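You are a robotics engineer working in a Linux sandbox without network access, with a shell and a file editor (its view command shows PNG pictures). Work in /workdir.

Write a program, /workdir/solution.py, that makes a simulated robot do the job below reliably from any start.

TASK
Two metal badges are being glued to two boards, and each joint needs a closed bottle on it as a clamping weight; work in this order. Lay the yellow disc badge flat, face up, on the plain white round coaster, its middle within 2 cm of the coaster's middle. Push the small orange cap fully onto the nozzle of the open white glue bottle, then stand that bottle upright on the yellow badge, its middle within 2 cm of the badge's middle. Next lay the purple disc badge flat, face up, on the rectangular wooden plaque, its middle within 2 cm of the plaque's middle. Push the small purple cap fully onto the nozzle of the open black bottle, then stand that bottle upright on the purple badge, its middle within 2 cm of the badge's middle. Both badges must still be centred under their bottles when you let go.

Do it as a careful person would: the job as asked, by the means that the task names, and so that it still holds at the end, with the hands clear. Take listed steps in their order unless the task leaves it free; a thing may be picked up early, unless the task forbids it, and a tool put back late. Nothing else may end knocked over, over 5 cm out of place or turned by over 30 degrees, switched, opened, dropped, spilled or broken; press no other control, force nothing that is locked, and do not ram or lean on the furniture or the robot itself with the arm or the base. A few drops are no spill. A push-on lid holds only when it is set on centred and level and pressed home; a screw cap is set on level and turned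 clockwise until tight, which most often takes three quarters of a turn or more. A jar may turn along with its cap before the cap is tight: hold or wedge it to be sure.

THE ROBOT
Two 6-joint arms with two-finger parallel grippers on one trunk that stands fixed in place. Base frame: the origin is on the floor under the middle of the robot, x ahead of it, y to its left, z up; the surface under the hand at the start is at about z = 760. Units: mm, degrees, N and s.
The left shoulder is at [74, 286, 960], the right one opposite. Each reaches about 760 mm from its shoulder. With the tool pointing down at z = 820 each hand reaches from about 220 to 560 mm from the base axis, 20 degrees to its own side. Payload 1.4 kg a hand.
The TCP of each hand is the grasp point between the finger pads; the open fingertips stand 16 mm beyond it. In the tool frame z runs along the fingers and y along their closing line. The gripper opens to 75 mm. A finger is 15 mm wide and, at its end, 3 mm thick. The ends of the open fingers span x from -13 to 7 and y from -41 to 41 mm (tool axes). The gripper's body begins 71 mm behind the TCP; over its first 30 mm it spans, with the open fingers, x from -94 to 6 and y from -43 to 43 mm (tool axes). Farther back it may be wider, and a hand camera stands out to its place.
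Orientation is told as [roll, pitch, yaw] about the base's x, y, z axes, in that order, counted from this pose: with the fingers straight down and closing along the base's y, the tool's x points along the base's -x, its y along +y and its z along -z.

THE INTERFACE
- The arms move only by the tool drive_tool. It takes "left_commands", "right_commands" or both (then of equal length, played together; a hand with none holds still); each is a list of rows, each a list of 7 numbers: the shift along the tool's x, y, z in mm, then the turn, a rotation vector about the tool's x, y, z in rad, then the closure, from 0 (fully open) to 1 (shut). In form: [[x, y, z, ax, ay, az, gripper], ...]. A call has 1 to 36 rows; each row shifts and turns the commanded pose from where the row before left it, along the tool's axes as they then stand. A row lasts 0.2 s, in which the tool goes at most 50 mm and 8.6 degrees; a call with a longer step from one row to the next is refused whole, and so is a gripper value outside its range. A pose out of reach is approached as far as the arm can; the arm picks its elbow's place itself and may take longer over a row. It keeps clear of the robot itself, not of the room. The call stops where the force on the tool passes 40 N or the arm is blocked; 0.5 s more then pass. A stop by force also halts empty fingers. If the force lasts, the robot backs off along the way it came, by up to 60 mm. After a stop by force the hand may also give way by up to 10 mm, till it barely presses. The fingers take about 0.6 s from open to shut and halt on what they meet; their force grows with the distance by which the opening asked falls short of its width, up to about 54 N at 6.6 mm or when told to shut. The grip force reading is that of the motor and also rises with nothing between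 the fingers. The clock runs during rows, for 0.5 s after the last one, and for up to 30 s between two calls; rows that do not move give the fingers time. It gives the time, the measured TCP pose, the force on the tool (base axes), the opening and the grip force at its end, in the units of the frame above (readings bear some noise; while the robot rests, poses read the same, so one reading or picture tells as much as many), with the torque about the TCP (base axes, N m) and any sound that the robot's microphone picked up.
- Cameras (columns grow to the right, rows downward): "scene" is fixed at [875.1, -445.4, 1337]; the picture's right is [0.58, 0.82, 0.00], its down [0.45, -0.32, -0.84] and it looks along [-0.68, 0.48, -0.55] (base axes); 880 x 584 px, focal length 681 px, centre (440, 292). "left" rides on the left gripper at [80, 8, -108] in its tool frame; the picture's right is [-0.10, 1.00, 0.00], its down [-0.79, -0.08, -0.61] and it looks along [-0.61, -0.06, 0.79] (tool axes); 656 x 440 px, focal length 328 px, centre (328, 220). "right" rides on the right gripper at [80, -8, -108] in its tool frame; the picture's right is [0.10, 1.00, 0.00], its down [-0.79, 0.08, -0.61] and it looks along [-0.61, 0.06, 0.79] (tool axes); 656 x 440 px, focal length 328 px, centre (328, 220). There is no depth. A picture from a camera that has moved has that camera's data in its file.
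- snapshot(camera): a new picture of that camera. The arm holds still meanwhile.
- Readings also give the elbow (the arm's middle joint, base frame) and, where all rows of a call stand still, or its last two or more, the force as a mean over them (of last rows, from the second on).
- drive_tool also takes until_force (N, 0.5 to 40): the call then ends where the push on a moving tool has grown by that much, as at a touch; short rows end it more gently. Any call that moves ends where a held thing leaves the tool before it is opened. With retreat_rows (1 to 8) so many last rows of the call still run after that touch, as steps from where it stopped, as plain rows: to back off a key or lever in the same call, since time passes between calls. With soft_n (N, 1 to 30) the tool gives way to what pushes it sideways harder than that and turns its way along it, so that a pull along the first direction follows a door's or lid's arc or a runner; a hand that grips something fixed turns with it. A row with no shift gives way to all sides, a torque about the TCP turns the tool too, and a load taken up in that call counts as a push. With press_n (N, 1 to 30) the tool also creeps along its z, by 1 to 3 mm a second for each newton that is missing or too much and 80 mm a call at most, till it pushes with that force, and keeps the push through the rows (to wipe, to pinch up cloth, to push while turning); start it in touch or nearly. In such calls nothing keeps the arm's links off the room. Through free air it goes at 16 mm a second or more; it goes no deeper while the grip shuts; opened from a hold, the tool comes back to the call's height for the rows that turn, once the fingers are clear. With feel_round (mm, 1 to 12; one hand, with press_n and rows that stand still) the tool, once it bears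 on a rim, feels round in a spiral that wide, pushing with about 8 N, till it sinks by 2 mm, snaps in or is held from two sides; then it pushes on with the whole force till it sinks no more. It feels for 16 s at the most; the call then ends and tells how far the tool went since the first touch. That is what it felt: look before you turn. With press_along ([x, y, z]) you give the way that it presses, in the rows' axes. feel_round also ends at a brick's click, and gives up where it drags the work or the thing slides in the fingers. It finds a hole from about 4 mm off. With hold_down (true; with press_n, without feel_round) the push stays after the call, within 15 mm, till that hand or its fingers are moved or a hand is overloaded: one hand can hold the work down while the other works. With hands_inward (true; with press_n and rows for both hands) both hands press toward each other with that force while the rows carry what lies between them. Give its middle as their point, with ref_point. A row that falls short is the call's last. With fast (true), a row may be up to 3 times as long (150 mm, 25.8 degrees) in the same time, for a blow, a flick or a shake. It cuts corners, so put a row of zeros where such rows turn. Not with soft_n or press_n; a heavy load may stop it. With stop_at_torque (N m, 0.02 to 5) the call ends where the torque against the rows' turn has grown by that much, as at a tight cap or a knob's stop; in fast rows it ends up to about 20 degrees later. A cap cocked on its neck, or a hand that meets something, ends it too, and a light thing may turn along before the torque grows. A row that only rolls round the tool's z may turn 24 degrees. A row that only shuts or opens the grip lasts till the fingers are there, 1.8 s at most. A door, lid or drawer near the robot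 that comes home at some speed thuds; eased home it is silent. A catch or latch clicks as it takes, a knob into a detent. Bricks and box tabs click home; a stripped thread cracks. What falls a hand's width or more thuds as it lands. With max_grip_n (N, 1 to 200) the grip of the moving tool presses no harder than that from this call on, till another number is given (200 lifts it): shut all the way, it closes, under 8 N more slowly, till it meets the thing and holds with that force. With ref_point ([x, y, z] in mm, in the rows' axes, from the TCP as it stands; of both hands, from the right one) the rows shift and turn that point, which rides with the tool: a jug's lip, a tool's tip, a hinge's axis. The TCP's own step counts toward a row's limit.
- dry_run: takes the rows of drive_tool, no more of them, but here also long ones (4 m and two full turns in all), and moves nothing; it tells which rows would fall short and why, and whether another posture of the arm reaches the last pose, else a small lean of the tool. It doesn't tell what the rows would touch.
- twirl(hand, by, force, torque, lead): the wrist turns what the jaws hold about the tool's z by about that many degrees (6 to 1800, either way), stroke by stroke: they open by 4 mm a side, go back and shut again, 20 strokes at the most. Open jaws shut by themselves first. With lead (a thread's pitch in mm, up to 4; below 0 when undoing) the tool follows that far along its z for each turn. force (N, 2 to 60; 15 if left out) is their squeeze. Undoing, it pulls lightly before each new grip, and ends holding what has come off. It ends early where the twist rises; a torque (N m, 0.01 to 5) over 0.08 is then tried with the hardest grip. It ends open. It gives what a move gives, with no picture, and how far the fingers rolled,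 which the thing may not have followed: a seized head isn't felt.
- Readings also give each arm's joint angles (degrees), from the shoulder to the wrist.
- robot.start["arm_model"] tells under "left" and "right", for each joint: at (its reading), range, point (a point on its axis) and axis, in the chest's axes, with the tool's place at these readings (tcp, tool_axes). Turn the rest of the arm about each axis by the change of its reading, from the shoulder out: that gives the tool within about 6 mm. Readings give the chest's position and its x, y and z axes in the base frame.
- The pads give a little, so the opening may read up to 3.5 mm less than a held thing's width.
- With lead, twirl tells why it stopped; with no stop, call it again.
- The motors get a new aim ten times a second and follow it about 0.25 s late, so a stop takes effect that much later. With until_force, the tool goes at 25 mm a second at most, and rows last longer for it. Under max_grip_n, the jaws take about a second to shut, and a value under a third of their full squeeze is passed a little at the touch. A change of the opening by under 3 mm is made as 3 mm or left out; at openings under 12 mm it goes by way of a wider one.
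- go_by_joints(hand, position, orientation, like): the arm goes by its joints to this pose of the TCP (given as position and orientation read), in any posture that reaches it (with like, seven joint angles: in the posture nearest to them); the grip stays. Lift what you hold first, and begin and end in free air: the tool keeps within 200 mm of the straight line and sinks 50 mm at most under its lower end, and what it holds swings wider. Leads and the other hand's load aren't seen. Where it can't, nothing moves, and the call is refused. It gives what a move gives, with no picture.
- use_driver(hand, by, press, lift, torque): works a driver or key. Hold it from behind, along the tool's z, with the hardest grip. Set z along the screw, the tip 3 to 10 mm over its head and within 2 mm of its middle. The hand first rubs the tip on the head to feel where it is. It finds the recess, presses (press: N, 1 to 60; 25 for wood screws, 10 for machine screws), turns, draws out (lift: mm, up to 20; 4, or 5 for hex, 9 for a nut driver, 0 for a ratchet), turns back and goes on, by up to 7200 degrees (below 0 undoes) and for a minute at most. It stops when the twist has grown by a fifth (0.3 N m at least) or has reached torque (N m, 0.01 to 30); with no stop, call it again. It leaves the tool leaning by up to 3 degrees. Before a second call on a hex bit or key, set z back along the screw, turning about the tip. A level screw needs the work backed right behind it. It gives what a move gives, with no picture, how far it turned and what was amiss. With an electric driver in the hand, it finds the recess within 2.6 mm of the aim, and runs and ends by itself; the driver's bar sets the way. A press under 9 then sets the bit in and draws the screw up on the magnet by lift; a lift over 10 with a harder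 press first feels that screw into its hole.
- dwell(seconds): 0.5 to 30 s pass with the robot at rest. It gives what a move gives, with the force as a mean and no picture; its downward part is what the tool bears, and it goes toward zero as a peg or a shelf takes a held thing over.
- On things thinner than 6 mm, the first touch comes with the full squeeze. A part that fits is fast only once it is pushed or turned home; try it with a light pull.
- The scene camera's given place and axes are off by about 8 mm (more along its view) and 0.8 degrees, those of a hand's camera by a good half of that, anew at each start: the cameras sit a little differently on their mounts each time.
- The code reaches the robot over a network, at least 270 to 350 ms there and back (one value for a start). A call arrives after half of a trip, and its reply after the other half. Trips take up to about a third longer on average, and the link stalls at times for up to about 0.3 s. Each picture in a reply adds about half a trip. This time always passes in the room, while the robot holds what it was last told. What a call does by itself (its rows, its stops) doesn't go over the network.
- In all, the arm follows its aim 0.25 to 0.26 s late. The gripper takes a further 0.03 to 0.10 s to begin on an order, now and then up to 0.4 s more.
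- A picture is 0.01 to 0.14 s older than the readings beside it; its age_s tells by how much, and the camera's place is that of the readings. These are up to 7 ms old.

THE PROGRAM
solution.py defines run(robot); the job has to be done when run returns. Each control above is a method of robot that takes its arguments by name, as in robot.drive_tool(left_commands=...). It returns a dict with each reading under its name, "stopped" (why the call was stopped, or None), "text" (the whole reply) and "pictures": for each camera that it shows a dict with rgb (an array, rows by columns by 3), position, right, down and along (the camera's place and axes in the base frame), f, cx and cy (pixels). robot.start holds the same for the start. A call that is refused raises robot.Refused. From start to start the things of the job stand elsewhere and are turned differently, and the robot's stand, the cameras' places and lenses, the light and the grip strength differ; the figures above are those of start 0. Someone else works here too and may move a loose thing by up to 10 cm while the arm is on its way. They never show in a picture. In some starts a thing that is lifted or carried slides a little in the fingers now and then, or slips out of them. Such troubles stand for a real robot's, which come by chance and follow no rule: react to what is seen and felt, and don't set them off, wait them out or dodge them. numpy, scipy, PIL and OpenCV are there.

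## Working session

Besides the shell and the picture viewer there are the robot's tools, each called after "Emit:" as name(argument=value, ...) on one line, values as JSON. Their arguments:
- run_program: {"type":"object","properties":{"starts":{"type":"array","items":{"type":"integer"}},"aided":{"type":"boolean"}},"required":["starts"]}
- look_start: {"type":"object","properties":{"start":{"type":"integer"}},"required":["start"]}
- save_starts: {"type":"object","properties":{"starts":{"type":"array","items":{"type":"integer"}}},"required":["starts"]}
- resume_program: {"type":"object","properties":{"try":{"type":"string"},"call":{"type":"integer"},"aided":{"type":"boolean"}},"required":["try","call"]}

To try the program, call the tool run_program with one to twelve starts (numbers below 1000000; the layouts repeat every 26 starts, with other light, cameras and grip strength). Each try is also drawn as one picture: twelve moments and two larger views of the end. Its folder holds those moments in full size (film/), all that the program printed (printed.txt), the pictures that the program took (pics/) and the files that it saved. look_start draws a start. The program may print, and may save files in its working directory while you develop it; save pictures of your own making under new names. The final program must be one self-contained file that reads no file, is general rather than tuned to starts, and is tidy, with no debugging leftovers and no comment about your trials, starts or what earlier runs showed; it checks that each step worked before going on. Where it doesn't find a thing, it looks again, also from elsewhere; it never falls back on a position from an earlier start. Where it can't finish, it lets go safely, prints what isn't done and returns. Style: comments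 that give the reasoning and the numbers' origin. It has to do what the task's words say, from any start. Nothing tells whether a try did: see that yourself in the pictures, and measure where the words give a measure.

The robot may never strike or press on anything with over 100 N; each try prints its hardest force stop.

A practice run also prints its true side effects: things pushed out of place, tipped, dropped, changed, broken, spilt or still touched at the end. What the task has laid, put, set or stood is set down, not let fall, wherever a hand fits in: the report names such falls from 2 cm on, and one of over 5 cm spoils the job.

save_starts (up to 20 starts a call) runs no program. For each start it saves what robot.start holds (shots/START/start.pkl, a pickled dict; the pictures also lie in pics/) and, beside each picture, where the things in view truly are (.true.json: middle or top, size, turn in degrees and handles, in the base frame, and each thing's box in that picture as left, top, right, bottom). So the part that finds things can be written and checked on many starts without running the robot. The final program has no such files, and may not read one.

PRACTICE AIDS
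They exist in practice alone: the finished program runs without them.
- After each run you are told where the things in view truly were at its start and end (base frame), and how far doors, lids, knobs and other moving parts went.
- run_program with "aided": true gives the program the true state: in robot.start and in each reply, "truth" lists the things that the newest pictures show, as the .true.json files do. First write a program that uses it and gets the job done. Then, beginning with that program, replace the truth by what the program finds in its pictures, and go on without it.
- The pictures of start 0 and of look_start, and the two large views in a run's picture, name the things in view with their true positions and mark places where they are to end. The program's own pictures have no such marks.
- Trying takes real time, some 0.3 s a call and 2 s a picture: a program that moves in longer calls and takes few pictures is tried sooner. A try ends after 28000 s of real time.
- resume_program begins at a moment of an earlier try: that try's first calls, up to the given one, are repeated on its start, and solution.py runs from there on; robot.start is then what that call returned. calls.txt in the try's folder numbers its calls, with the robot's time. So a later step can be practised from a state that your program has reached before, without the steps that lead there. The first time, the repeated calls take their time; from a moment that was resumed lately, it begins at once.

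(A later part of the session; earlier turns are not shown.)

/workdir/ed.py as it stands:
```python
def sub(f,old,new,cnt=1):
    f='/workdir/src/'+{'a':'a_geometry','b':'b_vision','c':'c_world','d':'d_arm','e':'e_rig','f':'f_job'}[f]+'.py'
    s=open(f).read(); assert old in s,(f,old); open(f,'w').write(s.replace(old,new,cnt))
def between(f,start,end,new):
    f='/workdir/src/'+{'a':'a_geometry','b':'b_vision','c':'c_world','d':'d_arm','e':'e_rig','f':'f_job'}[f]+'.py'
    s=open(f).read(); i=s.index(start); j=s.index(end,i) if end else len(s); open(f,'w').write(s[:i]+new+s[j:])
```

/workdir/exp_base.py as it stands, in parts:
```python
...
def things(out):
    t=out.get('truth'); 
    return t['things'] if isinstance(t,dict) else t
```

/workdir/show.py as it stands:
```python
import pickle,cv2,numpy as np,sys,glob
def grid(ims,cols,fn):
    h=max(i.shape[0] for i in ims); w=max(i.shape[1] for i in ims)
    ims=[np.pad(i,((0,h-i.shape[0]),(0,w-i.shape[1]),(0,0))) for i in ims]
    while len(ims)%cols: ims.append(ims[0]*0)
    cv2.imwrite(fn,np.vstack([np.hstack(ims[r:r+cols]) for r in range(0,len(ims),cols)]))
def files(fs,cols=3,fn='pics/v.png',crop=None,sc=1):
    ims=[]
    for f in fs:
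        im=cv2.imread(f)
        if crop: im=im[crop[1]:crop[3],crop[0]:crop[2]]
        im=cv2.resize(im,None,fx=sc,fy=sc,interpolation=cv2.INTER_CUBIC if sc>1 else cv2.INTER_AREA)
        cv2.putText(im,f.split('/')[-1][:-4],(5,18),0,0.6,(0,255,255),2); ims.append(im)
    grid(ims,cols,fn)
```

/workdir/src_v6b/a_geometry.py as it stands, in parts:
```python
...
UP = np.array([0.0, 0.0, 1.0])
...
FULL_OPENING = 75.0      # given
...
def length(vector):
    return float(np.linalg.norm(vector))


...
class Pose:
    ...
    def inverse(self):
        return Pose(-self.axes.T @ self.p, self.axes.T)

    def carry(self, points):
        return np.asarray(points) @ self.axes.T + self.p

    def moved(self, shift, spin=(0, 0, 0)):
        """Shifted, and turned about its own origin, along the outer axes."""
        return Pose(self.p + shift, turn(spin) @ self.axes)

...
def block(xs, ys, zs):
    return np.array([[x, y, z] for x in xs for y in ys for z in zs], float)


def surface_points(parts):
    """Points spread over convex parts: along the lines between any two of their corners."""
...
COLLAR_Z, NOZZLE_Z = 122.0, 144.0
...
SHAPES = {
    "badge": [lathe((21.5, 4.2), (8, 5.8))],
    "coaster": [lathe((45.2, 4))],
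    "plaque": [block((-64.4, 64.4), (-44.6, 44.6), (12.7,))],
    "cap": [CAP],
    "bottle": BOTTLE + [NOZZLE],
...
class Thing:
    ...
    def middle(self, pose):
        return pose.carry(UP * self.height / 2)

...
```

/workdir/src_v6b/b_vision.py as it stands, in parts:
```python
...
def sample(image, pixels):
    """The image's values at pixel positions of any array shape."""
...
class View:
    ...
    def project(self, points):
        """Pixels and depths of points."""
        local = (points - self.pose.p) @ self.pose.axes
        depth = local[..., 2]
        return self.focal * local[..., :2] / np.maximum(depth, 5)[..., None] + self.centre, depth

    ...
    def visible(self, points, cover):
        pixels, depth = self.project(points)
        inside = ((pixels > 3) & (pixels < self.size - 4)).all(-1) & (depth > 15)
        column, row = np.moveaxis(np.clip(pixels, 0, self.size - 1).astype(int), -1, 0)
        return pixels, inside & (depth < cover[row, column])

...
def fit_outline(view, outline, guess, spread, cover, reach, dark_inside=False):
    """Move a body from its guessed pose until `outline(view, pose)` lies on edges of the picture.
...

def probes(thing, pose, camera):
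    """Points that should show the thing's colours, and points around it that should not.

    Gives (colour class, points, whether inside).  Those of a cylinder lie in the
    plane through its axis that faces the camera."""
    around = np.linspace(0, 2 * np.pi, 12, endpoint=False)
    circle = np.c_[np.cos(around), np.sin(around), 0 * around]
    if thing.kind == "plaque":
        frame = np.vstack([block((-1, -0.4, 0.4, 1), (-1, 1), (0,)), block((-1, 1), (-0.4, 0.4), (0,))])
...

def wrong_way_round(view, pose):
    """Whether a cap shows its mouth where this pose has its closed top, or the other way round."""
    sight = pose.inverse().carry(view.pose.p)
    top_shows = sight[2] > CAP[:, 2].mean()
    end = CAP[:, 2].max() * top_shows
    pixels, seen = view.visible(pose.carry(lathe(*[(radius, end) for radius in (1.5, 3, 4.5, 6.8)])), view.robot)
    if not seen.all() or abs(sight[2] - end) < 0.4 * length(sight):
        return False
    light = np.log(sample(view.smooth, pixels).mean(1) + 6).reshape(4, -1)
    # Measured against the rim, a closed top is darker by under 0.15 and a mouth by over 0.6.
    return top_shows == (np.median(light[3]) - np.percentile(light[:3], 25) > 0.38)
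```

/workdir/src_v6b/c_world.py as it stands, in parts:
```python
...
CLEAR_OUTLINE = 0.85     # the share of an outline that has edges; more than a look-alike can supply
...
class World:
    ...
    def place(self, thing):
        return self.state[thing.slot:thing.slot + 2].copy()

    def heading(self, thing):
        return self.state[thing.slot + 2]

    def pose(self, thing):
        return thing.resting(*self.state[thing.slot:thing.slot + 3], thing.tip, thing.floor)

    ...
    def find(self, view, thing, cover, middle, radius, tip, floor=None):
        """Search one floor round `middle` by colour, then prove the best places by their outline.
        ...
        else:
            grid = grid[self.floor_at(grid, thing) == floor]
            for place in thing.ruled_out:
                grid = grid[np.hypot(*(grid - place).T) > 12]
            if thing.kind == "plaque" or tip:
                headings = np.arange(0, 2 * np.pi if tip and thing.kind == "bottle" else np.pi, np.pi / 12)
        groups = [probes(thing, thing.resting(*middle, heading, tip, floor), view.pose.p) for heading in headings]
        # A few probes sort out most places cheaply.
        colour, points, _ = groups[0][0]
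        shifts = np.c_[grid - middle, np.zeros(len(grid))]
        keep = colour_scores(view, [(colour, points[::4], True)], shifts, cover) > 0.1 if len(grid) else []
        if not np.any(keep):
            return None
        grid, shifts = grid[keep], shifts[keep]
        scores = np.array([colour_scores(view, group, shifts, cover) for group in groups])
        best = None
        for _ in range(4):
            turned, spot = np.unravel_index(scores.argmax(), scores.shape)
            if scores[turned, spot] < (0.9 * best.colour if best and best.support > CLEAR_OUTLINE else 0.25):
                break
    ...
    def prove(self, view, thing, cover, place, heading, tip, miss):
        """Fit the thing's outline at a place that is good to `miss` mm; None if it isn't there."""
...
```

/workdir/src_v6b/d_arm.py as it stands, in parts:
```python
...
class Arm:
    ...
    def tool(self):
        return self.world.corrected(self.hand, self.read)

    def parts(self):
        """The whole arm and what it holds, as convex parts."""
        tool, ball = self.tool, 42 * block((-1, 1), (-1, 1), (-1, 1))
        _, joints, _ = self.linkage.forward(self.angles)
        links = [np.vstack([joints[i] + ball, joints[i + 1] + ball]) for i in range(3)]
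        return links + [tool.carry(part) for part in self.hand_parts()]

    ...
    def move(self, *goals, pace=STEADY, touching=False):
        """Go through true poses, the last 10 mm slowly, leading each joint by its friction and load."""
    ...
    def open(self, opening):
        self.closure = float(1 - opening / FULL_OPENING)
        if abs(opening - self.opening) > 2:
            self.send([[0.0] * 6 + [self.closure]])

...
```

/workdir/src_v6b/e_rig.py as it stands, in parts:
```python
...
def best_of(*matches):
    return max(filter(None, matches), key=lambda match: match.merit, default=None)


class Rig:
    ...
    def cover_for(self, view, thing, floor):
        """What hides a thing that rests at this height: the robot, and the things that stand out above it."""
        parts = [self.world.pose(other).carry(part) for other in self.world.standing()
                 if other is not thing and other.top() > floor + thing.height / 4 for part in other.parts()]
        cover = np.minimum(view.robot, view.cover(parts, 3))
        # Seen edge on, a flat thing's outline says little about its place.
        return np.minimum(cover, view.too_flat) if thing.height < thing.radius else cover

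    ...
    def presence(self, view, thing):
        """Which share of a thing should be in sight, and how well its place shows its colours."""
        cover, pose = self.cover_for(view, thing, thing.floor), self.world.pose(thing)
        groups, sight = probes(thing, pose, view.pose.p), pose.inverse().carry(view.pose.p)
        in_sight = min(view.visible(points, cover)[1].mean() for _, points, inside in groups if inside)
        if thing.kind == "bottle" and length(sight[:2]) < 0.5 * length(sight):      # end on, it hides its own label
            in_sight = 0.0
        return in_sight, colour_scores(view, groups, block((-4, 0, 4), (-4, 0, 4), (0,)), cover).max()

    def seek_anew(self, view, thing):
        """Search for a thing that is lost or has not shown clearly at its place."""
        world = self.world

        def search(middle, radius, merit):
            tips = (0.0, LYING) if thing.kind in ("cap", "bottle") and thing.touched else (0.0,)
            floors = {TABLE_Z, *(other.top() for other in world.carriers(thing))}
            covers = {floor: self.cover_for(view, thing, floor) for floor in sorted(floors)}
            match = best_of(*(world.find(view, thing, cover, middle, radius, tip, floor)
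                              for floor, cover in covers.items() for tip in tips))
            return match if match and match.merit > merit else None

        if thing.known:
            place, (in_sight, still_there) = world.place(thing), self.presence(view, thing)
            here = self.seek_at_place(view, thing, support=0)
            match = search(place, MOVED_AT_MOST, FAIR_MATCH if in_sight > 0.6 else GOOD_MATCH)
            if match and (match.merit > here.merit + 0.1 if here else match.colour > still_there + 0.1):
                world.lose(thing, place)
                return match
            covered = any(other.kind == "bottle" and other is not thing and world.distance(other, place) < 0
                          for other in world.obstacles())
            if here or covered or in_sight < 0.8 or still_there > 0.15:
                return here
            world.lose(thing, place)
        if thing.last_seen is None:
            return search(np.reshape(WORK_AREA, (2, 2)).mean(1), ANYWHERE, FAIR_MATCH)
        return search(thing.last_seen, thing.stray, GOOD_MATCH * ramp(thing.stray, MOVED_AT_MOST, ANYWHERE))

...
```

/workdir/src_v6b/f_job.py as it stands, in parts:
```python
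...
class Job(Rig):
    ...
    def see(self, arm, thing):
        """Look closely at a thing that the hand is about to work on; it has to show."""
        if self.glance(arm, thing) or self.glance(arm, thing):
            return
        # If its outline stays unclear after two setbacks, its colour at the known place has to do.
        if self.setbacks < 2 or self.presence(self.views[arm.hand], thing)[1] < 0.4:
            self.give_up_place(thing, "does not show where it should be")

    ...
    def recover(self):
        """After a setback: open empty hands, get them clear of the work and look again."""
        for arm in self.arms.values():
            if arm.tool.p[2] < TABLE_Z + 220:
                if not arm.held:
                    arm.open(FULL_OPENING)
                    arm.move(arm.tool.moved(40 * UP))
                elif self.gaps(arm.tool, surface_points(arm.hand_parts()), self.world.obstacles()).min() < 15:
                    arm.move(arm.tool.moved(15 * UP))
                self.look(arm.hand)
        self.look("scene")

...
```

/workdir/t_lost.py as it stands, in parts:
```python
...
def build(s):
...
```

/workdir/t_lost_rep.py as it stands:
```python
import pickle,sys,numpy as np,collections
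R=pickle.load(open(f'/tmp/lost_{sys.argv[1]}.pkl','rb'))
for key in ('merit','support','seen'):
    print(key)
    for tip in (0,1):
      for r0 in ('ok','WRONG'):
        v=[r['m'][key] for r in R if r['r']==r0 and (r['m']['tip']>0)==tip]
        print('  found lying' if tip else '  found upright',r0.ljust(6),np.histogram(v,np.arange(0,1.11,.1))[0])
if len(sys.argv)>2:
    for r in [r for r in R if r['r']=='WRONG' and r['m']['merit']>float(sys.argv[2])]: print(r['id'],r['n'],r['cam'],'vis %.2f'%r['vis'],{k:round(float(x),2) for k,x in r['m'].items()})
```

View /workdir/pics/v1.png

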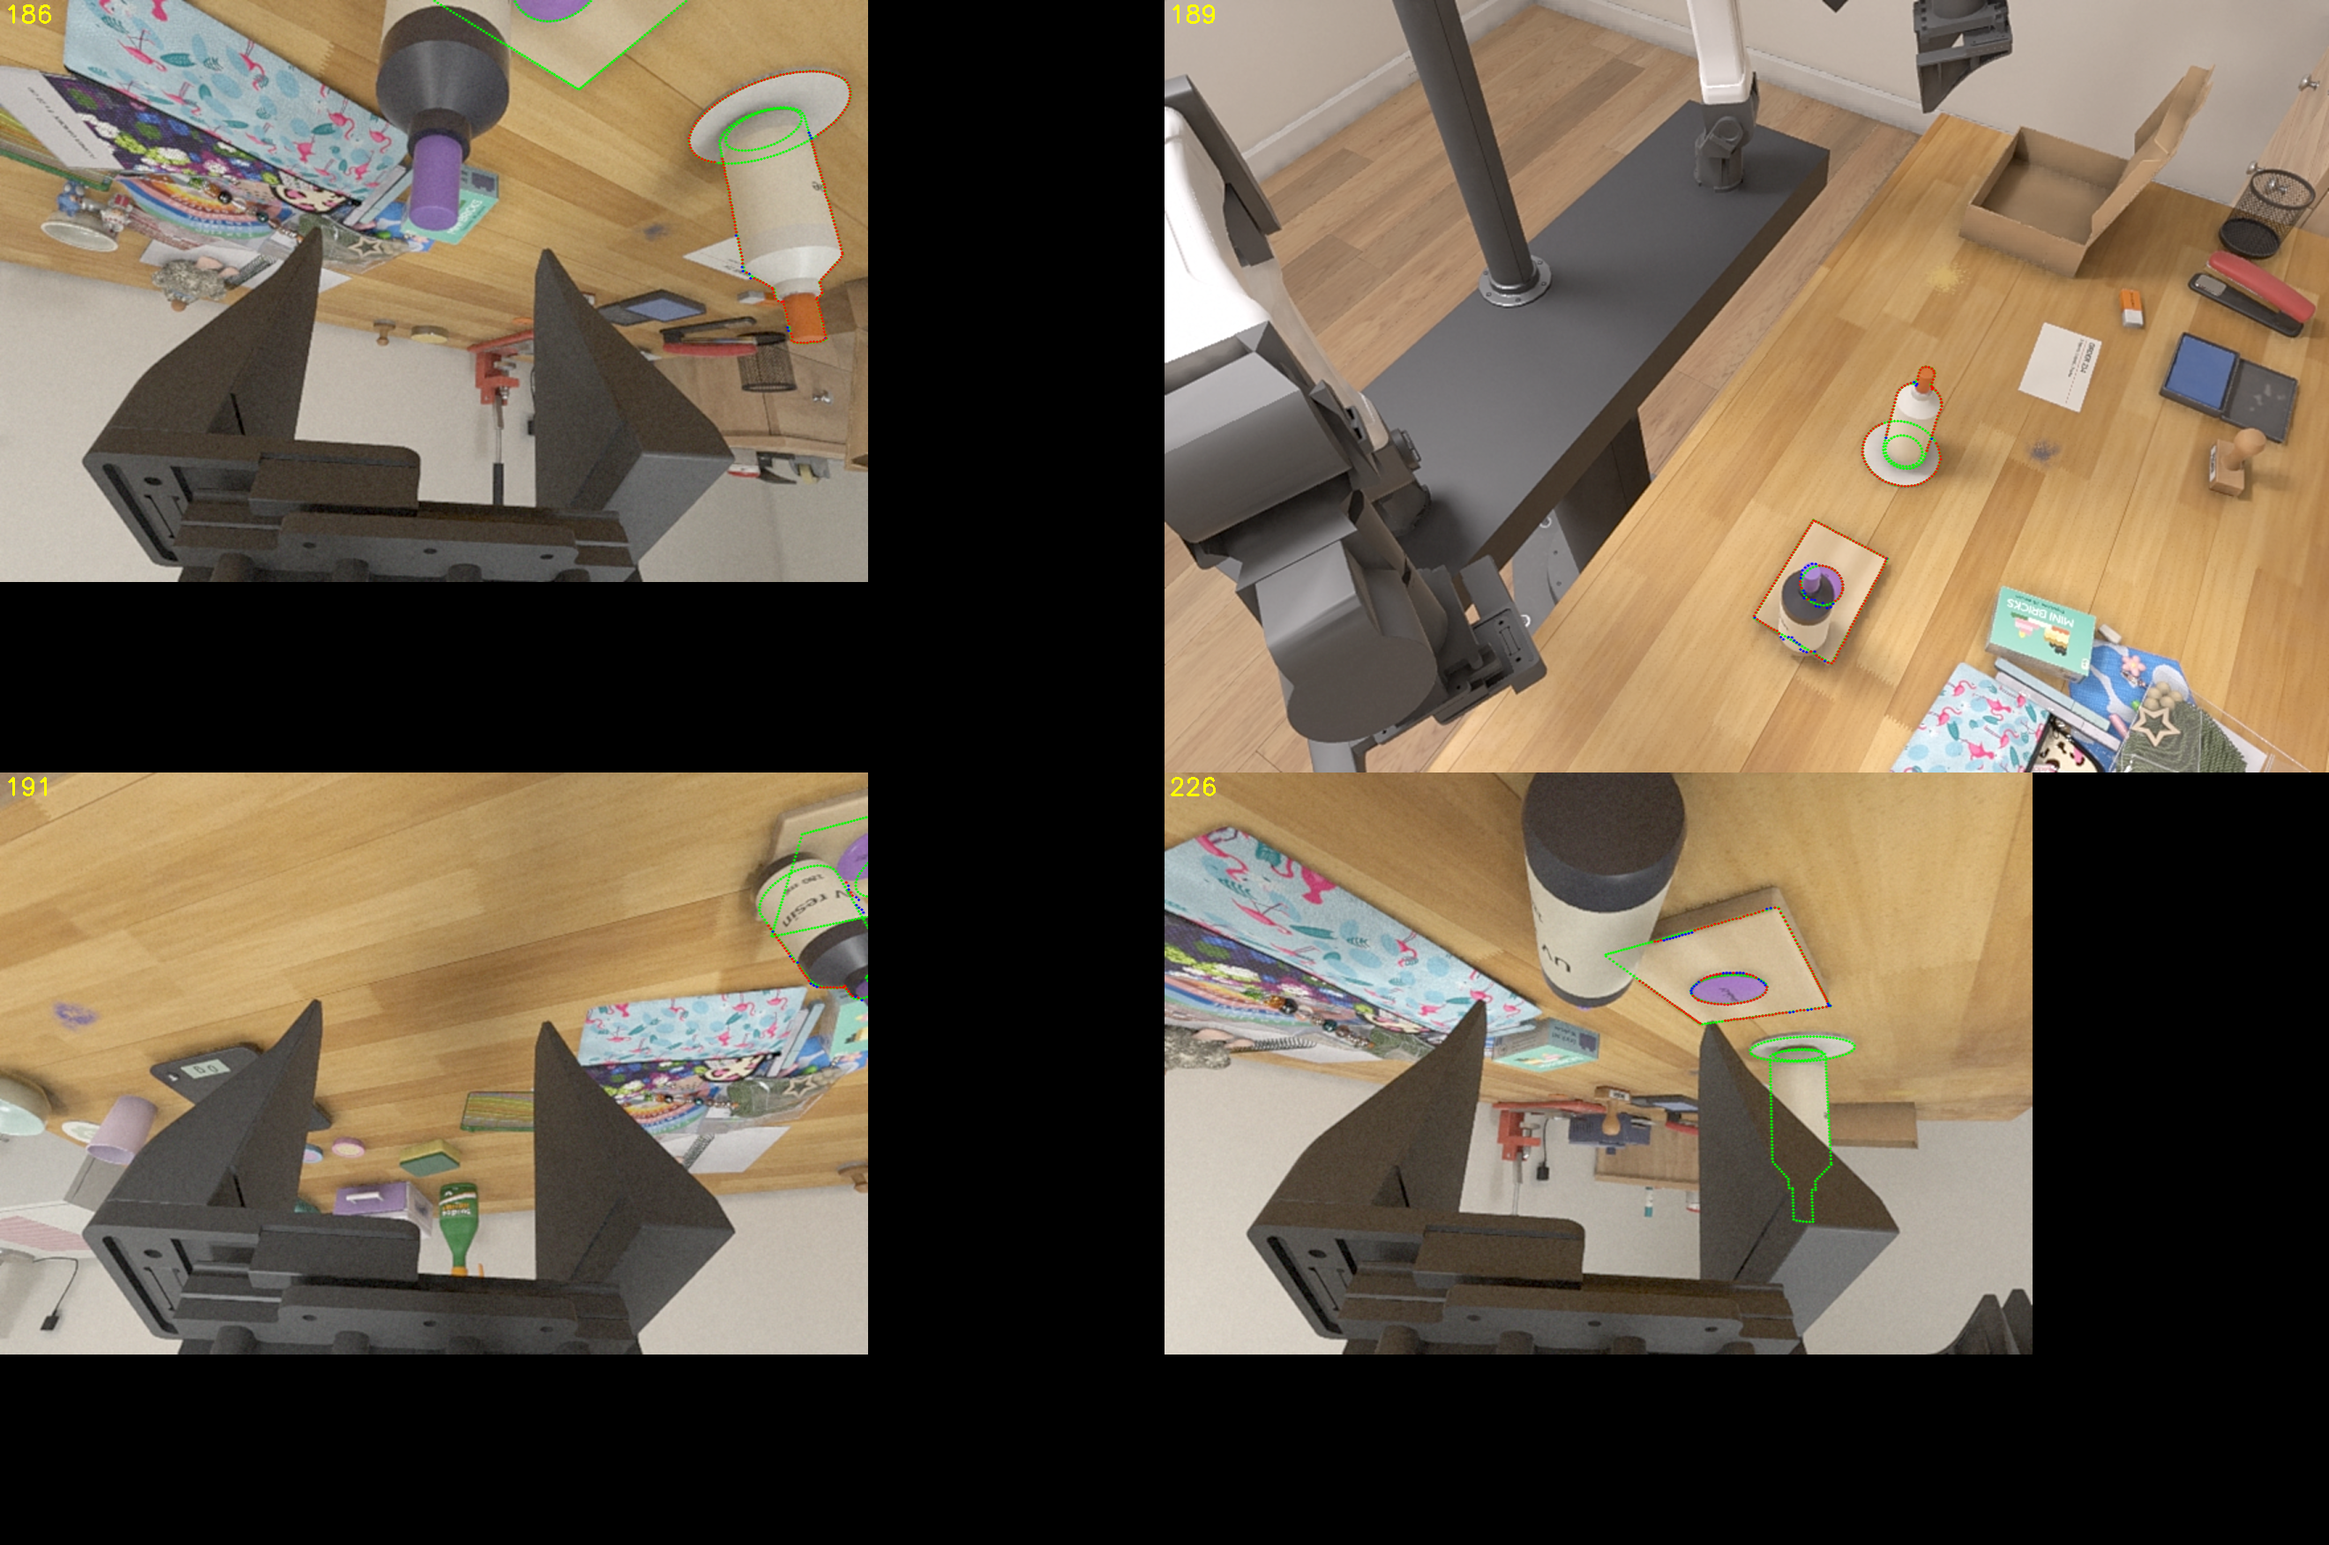

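View /workdir/pics/v2.png

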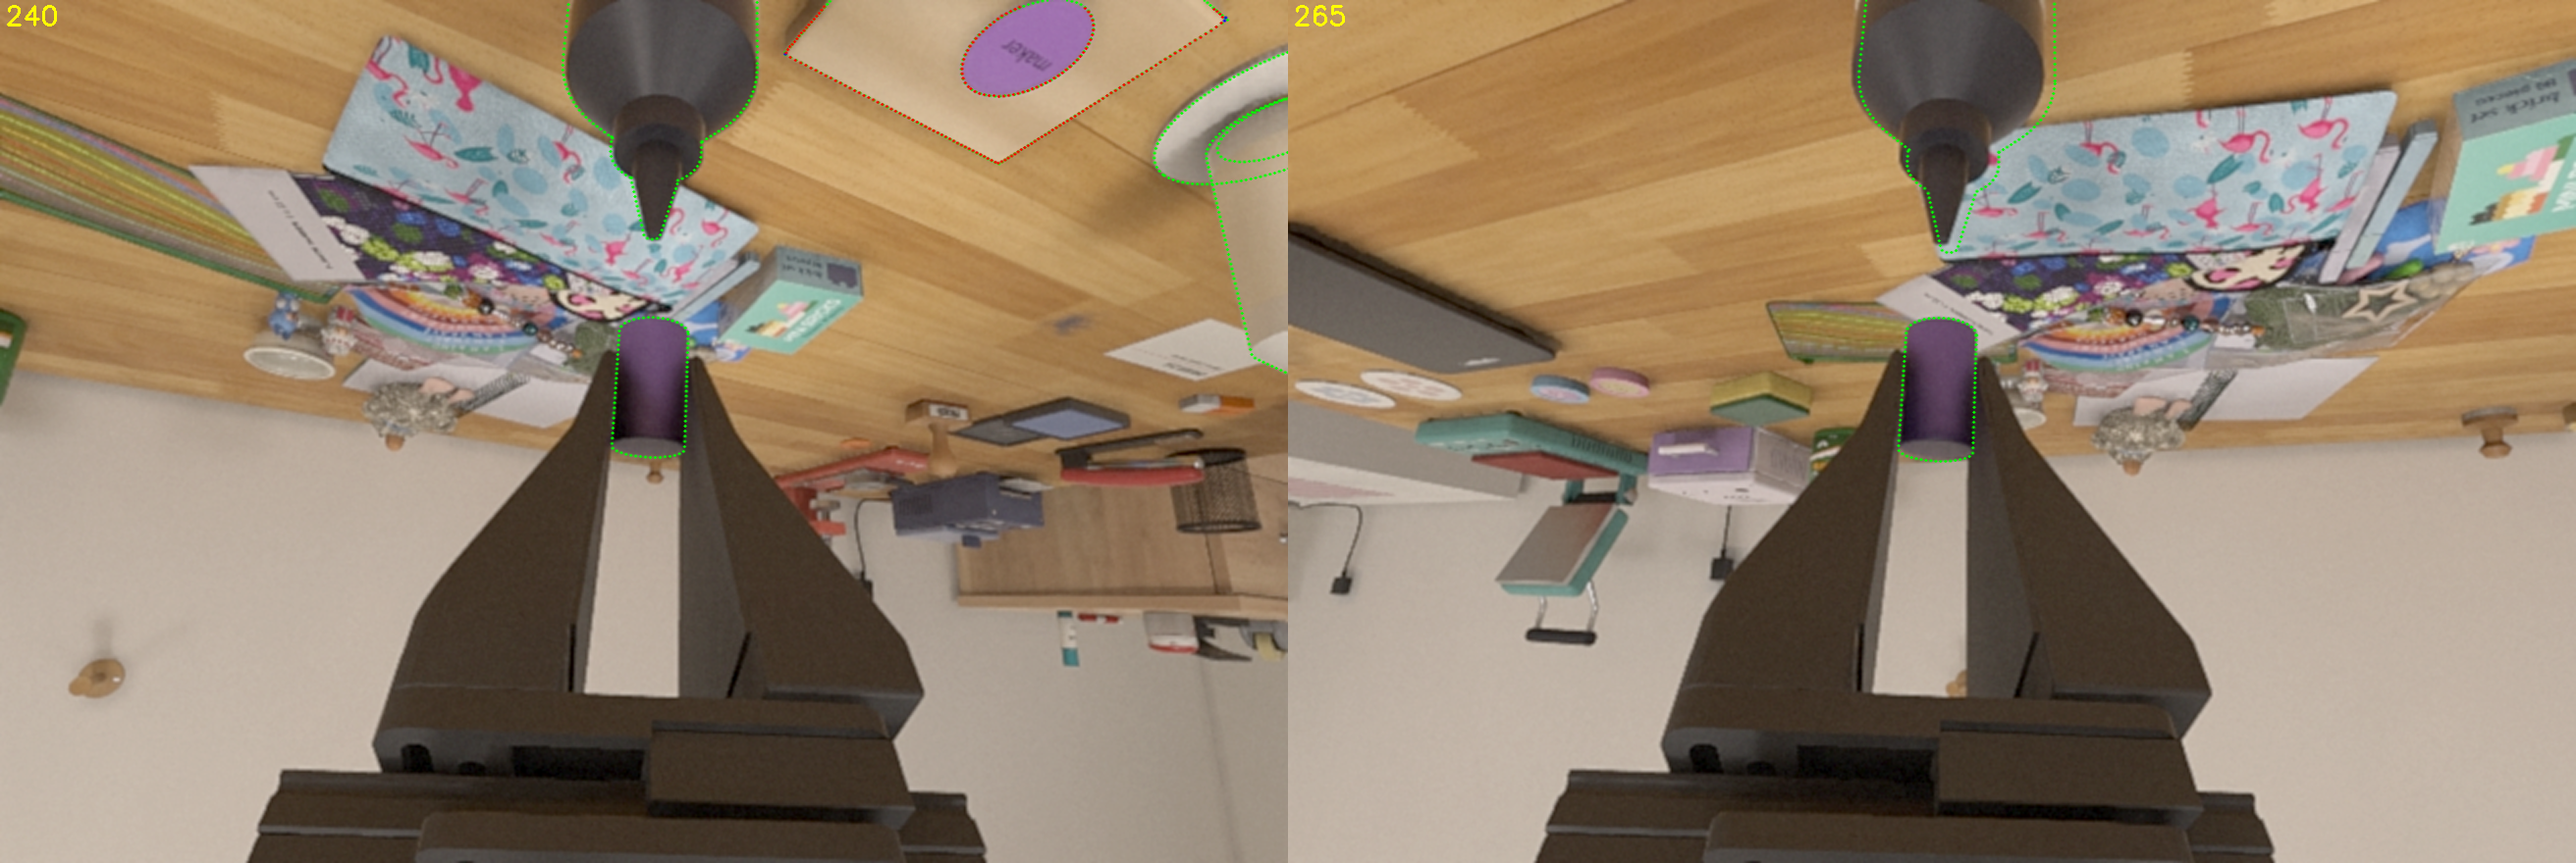

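```bash
cd /workdir && cat > /tmp/e1.py <<'E'
import sys; sys.path.insert(0,'/workdir')
from ed import *
between('b','def probes(thing, pose, camera):','def wrong_way_round','''# Points that should show a colour class, or (not `inside`) should not; `unseen` is what hidden ones count for.
Probes = namedtuple("Probes", "colour points inside unseen", defaults=(True, 0.0))


def probes(thing, pose, camera):
    """Groups of points on a thing and around it, by whose colours it can be told."""
    around = np.linspace(0, 2 * np.pi, 12, endpoint=False)
    circle = np.c_[np.cos(around), np.sin(around), 0 * around]
    sight = pose.inverse().carry(camera)
    front = sight * [1, 1, 0] / max(length(sight[:2]), 1e-6)

    def sheet(offsets, heights, bulge=0.0):
        """Points of the plane through the thing's axis that faces the camera, or of one in front of it."""
        return block(offsets, (bulge,), heights) @ np.array([np.cross(UP, front), front, UP])

    if thing.kind == "plaque":
        frame = np.vstack([block((-1, -0.4, 0.4, 1), (-1, 1), (0,)), block((-1, 1), (-0.4, 0.4), (0,))])
        groups = [Probes(thing.colour, np.vstack([frame * [55, 35, 0], frame[::2] * [30, 20, 0]]) + 14 * UP)]
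        beside = frame * [78, 58, 0] + 7 * UP
    elif thing.kind in ("badge", "coaster"):
        radius = SHAPES[thing.kind][0][0, 0]
        groups = [Probes(thing.colour, np.vstack([0.8 * circle, 0.45 * circle[::2]]) * radius + 4 * UP)]
        beside = circle * (1.1 * radius + 6) + 3 * UP
    elif thing.kind == "cap":
        groups = [Probes(thing.colour, sheet((-4.5, 0, 4.5), (3, 10, 17, 24)))]
        beside = np.vstack([sheet((-13, 13), (3, 10, 17, 24)), sheet((0,), (-22, 48))])
    else:
        # Both bottles wear a pale label; their own colour shows at the end that is nearer to the camera.
        # From close by, that end's outline tells enough, and the label may be out of the picture.
        top = np.vstack([sheet((-16, 0, 16), (92, 100)), sheet((0,), (110, 118))])
        unseen = 0.7 * (length(sight - COLLAR_Z * UP) < 230)
        groups = [Probes("label", sheet((-17, 0, 17), (8, 30, 50, 70)), unseen=unseen),
                  Probes("pale", sheet((-16, 16), (28, 42, 56), bulge=16), unseen=unseen),
                  Probes(thing.colour, top if sight[2] > 0 else sheet((-16, 0, 16), (2, 8)))]
        beside = np.vstack([sheet((-31, 31), (8, 30, 50, 70, 92)), sheet((-22, 22), (140,))])
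    return [group._replace(points=pose.carry(group.points)) for group in groups + [Probes(thing.colour, beside, False)]]


def colour_scores(view, groups, shifts, cover):
    """How well the probes match when shifted by each of `shifts`, from 0 to 1."""
    inner, outer = np.ones(len(shifts)), np.zeros(len(shifts))
    for colour, points, inside, unseen in groups:
        pixels, seen = view.visible(shifts[:, None] + points, cover)
        short = np.maximum(len(points) / 2 - seen.sum(1), 0)      # half of a group may speak for all of it
        mean = ((sample(view.classes[colour], pixels) * seen).sum(1) + unseen * short) / (seen.sum(1) + short)
        if inside:
            inner = np.minimum(inner, mean)
        else:
            outer = mean
    return inner * (1 - 0.8 * outer)


''')
sub('c','''        colour, points, _ = groups[0][0]
        shifts = np.c_[grid - middle, np.zeros(len(grid))]
        keep = colour_scores(view, [(colour, points[::4], True)], shifts, cover) > 0.1 if len(grid) else []
''','''        few = groups[0][0]._replace(points=np.vstack([turned[0].points[::4] for turned in groups[::4]]))
        shifts = np.c_[grid - middle, np.zeros(len(grid))]
        keep = colour_scores(view, [few], shifts, cover) > 0.1 if len(grid) else []
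''')
sub('e','''        in_sight = min(view.visible(points, cover)[1].mean() for _, points, inside in groups if inside)
''','''        in_sight = min(view.visible(group.points, cover)[1].mean() for group in groups if group.inside)
''')
sub('e','''            match = best_of(*(world.find(view, thing, cover, middle, radius, tip, floor)
                              for floor, cover in covers.items() for tip in tips))
            return match if match and match.merit > merit else None
''','''            matches = [world.find(view, thing, cover, middle, radius, tip, floor)
                       for floor, cover in covers.items() for tip in tips]
            # A part of a standing thing can pass for a part of a lying one, and a poor outline for anything.
            return best_of(*(match for match in matches if match and match.merit > merit
                             and match.seen > 0.75 * bool(match.tip) and (match.support > 0.8 or match.merit > 0.4)))
''')
sub('e','''            if match and (match.merit > here.merit + 0.1 if here else match.colour > still_there + 0.1):
''','''            if match and (match.merit > here.merit + 0.1 if here else match.colour > still_there + 0.1
                          or match.support > CLEAR_OUTLINE and in_sight > 0.8):
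''')
sub('f','''        if self.setbacks < 2 or self.presence(''','''        if self.setbacks < 2 or thing.tip or self.presence(''')
sub('f','''        # If its outline stays unclear after two setbacks, its colour at the known place has to do.''',
'''        # If a standing thing's outline stays unclear after two setbacks, its colour at the known place has to do.''')
sub('f','''                    arm.open(FULL_OPENING)
                    arm.move(arm.tool.moved(40 * UP))
''','''                    arm.open(min(arm.opening + 8, FULL_OPENING))      # no more, or they may sweep what has fallen
                    arm.move(arm.tool.moved(40 * UP))
                    arm.open(FULL_OPENING)
''')
E
python3 /tmp/e1.py && grep -n "probes\|colour_scores" t_*.py dev.py | cut -c1-150; python3 t_lost.py a bottle 2 2>&1 | cut -c1-190 | tail -40; python3 t_lost_rep.py a_bottle
```

```text
t_first.py:13:        for col,pts,ins in ns['probes'](thing,g.pose,view.pose.p):
t_ly2.py:20:            for col,pts,ins in new['probes'](thing,g.pose,view.pose.p):
t_top.py:16:        g=ns['probes'](t,w.pose(t),v.pose.p)
black bottle  scene 0 raised 0 tipped 0:  | vis>0.15 ok   2 none  82 WRONG  0  | vis>0.50 ok  43 none  14 WRONG  2  | vis>0.90 ok 111 none   0 WRONG  0
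black bottle  scene 0 raised 0 tipped 1:  | vis>0.15 ok   0 none   0 WRONG  0  | vis>0.50 ok   1 none   0 WRONG  1  | vis>0.90 ok   0 none   0 WRONG  0
black bottle  scene 0 raised 1 tipped 0:  | vis>0.15 ok   0 none   0 WRONG  0  | vis>0.50 ok   0 none   0 WRONG  0  | vis>0.90 ok  25 none   0 WRONG  0
black bottle  scene 1 raised 0 tipped 0:  | vis>0.15 ok   2 none   1 WRONG  0  | vis>0.50 ok   6 none   3 WRONG  1  | vis>0.90 ok 123 none   0 WRONG  1
black bottle  scene 1 raised 0 tipped 1:  | vis>0.15 ok   0 none   0 WRONG  0  | vis>0.50 ok   0 none   0 WRONG  0  | vis>0.90 ok   0 none   2 WRONG  0
white bottle  scene 0 raised 0 tipped 0:  | vis>0.15 ok   0 none  49 WRONG  0  | vis>0.50 ok  26 none   3 WRONG  0  | vis>0.90 ok  92 none   3 WRONG  0
white bottle  scene 0 raised 1 tipped 0:  | vis>0.15 ok  31 none  81 WRONG  0  | vis>0.50 ok  25 none   4 WRONG  0  | vis>0.90 ok  41 none   0 WRONG  0
white bottle  scene 1 raised 0 tipped 0:  | vis>0.15 ok   0 none   1 WRONG  0  | vis>0.50 ok   4 none  20 WRONG  0  | vis>0.90 ok  46 none   0 WRONG  0
white bottle  scene 1 raised 1 tipped 0:  | vis>0.15 ok   0 none   0 WRONG  0  | vis>0.50 ok   3 none   3 WRONG  0  | vis>0.90 ok  81 none   8 WRONG  0
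time 0.24840899326036134
015_start14:13 black bottle scene vis 0.92 {'tip': 0.0, 'seen': 0.76, 'support': 0.87, 'colour': 0.83, 'merit': 0.55, 'off': 19.96}
015_start14:122 black bottle scene vis 0.61 {'tip': 0.0, 'seen': 0.67, 'support': 0.96, 'colour': 0.47, 'merit': 0.35, 'off': 18.4}
015_start18:80 black bottle left vis 0.52 {'tip': 0.0, 'seen': 0.42, 'support': 0.92, 'colour': 0.89, 'merit': 0.49, 'off': 42.17}
033_start30011:70 black bottle left vis 0.56 {'tip': 0.0, 'seen': 0.41, 'support': 0.96, 'colour': 0.82, 'merit': 0.48, 'off': 19.04}
037_start7:267 black bottle left vis 0.88 {'tip': 1.57, 'seen': 0.9, 'support': 0.72, 'colour': 0.81, 'merit': 0.4, 'off': 36.52}
merit
  found upright ok     [  0   8  25  22  47  65 119 153 149  49  24]
  found upright WRONG  [0 0 0 1 2 1 0 0 0 0 0]
  found lying ok     [0 0 0 0 0 0 1 0 0 0 0]
  found lying WRONG  [0 0 0 0 1 0 0 0 0 0 0]
support
  found upright ok     [  0   0   0   0   0   0   1   8  80 499  73]
  found upright WRONG  [0 0 0 0 0 0 0 0 1 3 0]
  found lying ok     [0 0 0 0 0 0 0 0 0 1 0]
  found lying WRONG  [0 0 0 0 0 0 0 1 0 0 0]
seen
  found upright ok     [  0   0   0   0  53  29  35  31  42  73 398]
  found upright WRONG  [0 0 0 0 2 0 1 1 0 0 0]
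  found lying ok     [0 0 0 0 0 0 0 0 0 1 0]
  found lying WRONG  [0 0 0 0 0 0 0 0 1 0 0]
```

```bash
cd /workdir && cat > t_lost_diff.py <<'E'
import pickle,sys
A=pickle.load(open(f'/tmp/lost_{sys.argv[1]}.pkl','rb')); B=pickle.load(open(f'/tmp/lost_{sys.argv[2]}.pkl','rb'))
f=lambda m: m and {k:round(float(x),2) for k,x in m.items()}
for a,b in zip(A,B):
    if a['r']=='ok' and b['r']!='ok' or b['r']=='none' and b['vis']>0.9: print(a['id'],a['n'],a['cam'],'vis %.2f'%a['vis'],a['r'],f(a['m']),'->',b['r'],f(b['m']))
E
python3 t_lost_diff.py base_bottle a_bottle
cat > t_why.py <<'E'
"""t_why.py ID name: probe scores at the believed pose, and the picture."""
from t_lost import *
from show import grid
ims=[]
for a in sys.argv[1:]:
    d,i,n=a.split(':'); n=n.replace('_',' ')
    s=[s for s in pickle.load(open(f'dumps/{d}.pkl','rb')) if s['i']==int(i)]
    for s in s:
        rig,v=build(s); w=rig.world; t=rig.things[n]; pose=w.pose(t); cover=rig.cover_for(v,t,t.floor)
        if v.visible(pose.carry(surface_points(t.parts())[::7]),v.robot)[1].mean()<0.15: continue
        im=np.array(Image.open(s['file']).convert('RGB')); K=3; im=cv2.resize(im,None,fx=K,fy=K); txt=[]
        for g in probes(t,pose,v.pose.p):
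            px,seen=v.visible(g.points,cover); val=sample(v.classes[g.colour],px); txt.append('%s %d/%d %.2f'%(g.colour,seen.sum(),len(seen),val[seen].mean() if seen.any() else -1))
            for p,ok,x in zip(px,seen,val): cv2.circle(im,tuple(((p+0.5)*K).astype(int).tolist()),3,(0,0,255) if not ok else (0,255,0) if (x>0.5)==g.inside else (255,0,0),-1)
        m=w.prove(v,t,cover,w.place(t),w.heading(t),t.tip,6)
        fit=fit_outline(v,t.outline,pose,np.array([15,15,3,.01,.01,.2]),cover,5)
        print(a,s['camera'],txt,'prove',m and (round(m.support,2),round(m.seen,2),round(m.colour,2)),'fit',fit and (round(fit.support,2),round(fit.seen,2)))
        c=((v.project(t.middle(pose))[0])*K).astype(int); R=330 if s['camera']!='scene' else 200
        im=np.pad(im,((R,R),(R,R),(0,0))); c=np.clip(c,0,np.array(im.shape[1::-1])-2*R); ims.append(cv2.resize(im[c[1]:c[1]+2*R,c[0]:c[0]+2*R],(400,400)))
grid(ims,min(4,len(ims)),'pics/v.png')
E
```

```text
015_start14:122 black bottle scene vis 0.61 ok {'tip': 0.0, 'seen': 0.68, 'support': 0.91, 'colour': 0.46, 'merit': 0.31, 'off': 8.14} -> WRONG {'tip': 0.0, 'seen': 0.67, 'support': 0.96, 'colour': 0.47, 'merit': 0.35, 'off': 18.4}
015_start16:0 white bottle scene vis 0.74 ok {'tip': 0.0, 'seen': 0.83, 'support': 1.0, 'colour': 0.57, 'merit': 0.52, 'off': 0.38} -> none None
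015_start16:12 white bottle scene vis 0.75 ok {'tip': 0.0, 'seen': 0.78, 'support': 1.0, 'colour': 0.33, 'merit': 0.29, 'off': 1.12} -> none None
015_start18:80 black bottle left vis 0.52 ok {'tip': 0.0, 'seen': 0.4, 'support': 0.93, 'colour': 0.52, 'merit': 0.28, 'off': 8.16} -> WRONG {'tip': 0.0, 'seen': 0.42, 'support': 0.92, 'colour': 0.89, 'merit': 0.49, 'off': 42.17}
033_start285613:102 white bottle scene vis 1.00 ok {'tip': 0.0, 'seen': 1.0, 'support': 0.99, 'colour': 0.42, 'merit': 0.41, 'off': 0.5} -> none None
033_start30011:70 black bottle left vis 0.56 ok {'tip': 0.0, 'seen': 0.42, 'support': 0.96, 'colour': 0.69, 'merit': 0.41, 'off': 2.19} -> WRONG {'tip': 0.0, 'seen': 0.41, 'support': 0.96, 'colour': 0.82, 'merit': 0.48, 'off': 19.04}
033_start30011:93 white bottle right vis 0.60 ok {'tip': 0.0, 'seen': 0.47, 'support': 0.72, 'colour': 0.77, 'merit': 0.27, 'off': 0.58} -> none None
033_start507835:0 white bottle right vis 0.65 ok {'tip': 0.0, 'seen': 0.54, 'support': 0.77, 'colour': 0.58, 'merit': 0.25, 'off': 1.46} -> none None
033_start52777:77 black bottle right vis 0.58 ok {'tip': 0.0, 'seen': 0.4, 'support': 0.95, 'colour': 0.69, 'merit': 0.39, 'off': 0.59} -> none None
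033_start830168:118 white bottle right vis 0.48 ok {'tip': 0.0, 'seen': 0.43, 'support': 0.64, 'colour': 0.66, 'merit': 0.18, 'off': 4.28} -> none None
037_start10:84 white bottle scene vis 0.95 ok {'tip': 0.0, 'seen': 0.82, 'support': 0.72, 'colour': 0.36, 'merit': 0.17, 'off': 3.1} -> none None
037_start2:98 white bottle scene vis 1.00 none None -> none None
037_start2:163 white bottle scene vis 1.00 ok {'tip': 0.0, 'seen': 1.0, 'support': 0.88, 'colour': 0.43, 'merit': 0.34, 'off': 2.08} -> none None
037_start3:96 white bottle scene vis 0.96 none None -> none None
037_start6:122 white bottle scene vis 1.00 ok {'tip': 0.0, 'seen': 1.0, 'support': 0.96, 'colour': 0.36, 'merit': 0.33, 'off': 2.8} -> none None
037_start7:70 white bottle left vis 1.00 none None -> none None
037_start7:76 white bottle left vis 1.00 none None -> none None
037_start7:79 white bottle left vis 0.93 none None -> none None
037_start7:231 black bottle scene vis 1.00 none None -> none None
037_start7:275 black bottle scene vis 1.00 none None -> none None
037_start8:78 white bottle left vis 0.42 ok {'tip': 0.0, 'seen': 0.53, 'support': 0.88, 'colour': 0.3, 'merit': 0.17, 'off': 3.38} -> none None
037_start8:225 white bottle scene vis 1.00 ok {'tip': 0.0, 'seen': 1.0, 'support': 0.98, 'colour': 0.35, 'merit': 0.33, 'off': 3.08} -> none None
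037_start9:157 white bottle scene vis 0.96 ok {'tip': 0.0, 'seen': 0.95, 'support': 0.79, 'colour': 0.47, 'merit': 0.29, 'off': 1.79} -> none None
```

```bash
cd /workdir && python3 t_why.py 033_start285613:102:white_bottle 037_start2:163:white_bottle 037_start6:122:white_bottle 037_start2:98:white_bottle 015_start16:0:white_bottle 037_start7:70:white_bottle 037_start7:231:black_bottle 037_start7:226:black_bottle 033_start30011:70:black_bottle 015_start18:80:black_bottle 037_start0:240:black_bottle 037_start0:265:black_bottle 2>&1 | sed 's/np.float64//g' | cut -c1-220
```

```text
033_start285613:102:white_bottle scene ['label 12/12 0.92', 'pale 6/6 0.85', 'milky 8/8 0.75', 'milky 12/12 0.50'] prove ((0.99), (1.0), (0.45)) fit ((0.99), (1.0))
037_start2:163:white_bottle scene ['label 12/12 0.74', 'pale 6/6 0.57', 'milky 8/8 0.75', 'milky 12/12 0.43'] prove ((0.91), (1.0), (0.38)) fit ((0.9), (1.0))
037_start6:122:white_bottle scene ['label 12/12 1.00', 'pale 6/6 1.00', 'milky 8/8 0.63', 'milky 12/12 0.51'] prove ((0.98), (1.0), (0.37)) fit ((0.98), (1.0))
037_start2:98:white_bottle scene ['label 12/12 0.73', 'pale 6/6 0.57', 'milky 8/8 0.75', 'milky 12/12 0.43'] prove ((0.88), (1.0), (0.37)) fit ((0.9), (1.0))
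015_start16:0:white_bottle scene ['label 5/12 1.00', 'pale 0/6 -1.00', 'milky 8/8 1.00', 'milky 7/12 0.00'] prove None fit ((1.0), (0.83))
015_start16:0:white_bottle right ['label 12/12 1.00', 'pale 6/6 1.00', 'milky 8/8 1.00', 'milky 11/12 0.18'] prove ((0.87), (1.0), (0.85)) fit ((0.86), (1.0))
037_start7:70:white_bottle left ['label 12/12 0.93', 'pale 6/6 0.54', 'milky 8/8 1.00', 'milky 12/12 0.37'] prove None fit ((0.9), (1.0))
037_start7:231:black_bottle scene ['label 12/12 1.00', 'pale 6/6 1.00', 'dark 6/6 0.71', 'dark 12/12 0.35'] prove ((0.94), (1.0), (0.49)) fit ((0.93), (1.0))
037_start7:226:black_bottle right ['label 12/12 1.00', 'pale 6/6 1.00', 'dark 6/6 1.00', 'dark 12/12 0.20'] prove ((0.85), (1.0), (0.53)) fit ((0.87), (1.0))
033_start30011:70:black_bottle left ['label 9/12 1.00', 'pale 4/6 1.00', 'dark 4/8 0.92', 'dark 6/12 0.16'] prove ((0.98), (0.41), (0.8)) fit ((0.96), (0.41))
015_start18:80:black_bottle left ['label 9/12 0.99', 'pale 4/6 1.00', 'dark 3/8 1.00', 'dark 6/12 0.10'] prove ((0.93), (0.41), (0.65)) fit ((0.93), (0.41))
037_start0:240:black_bottle right ['label 0/12 -1.00', 'pale 0/6 -1.00', 'dark 8/8 1.00', 'dark 4/12 0.00'] prove ((0.97), (0.59), (0.7)) fit ((0.97), (0.59))
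037_start0:265:black_bottle right ['label 0/12 -1.00', 'pale 0/6 -1.00', 'dark 8/8 0.99', 'dark 4/12 0.00'] prove ((0.98), (0.59), (0.7)) fit ((0.96), (0.6))
```

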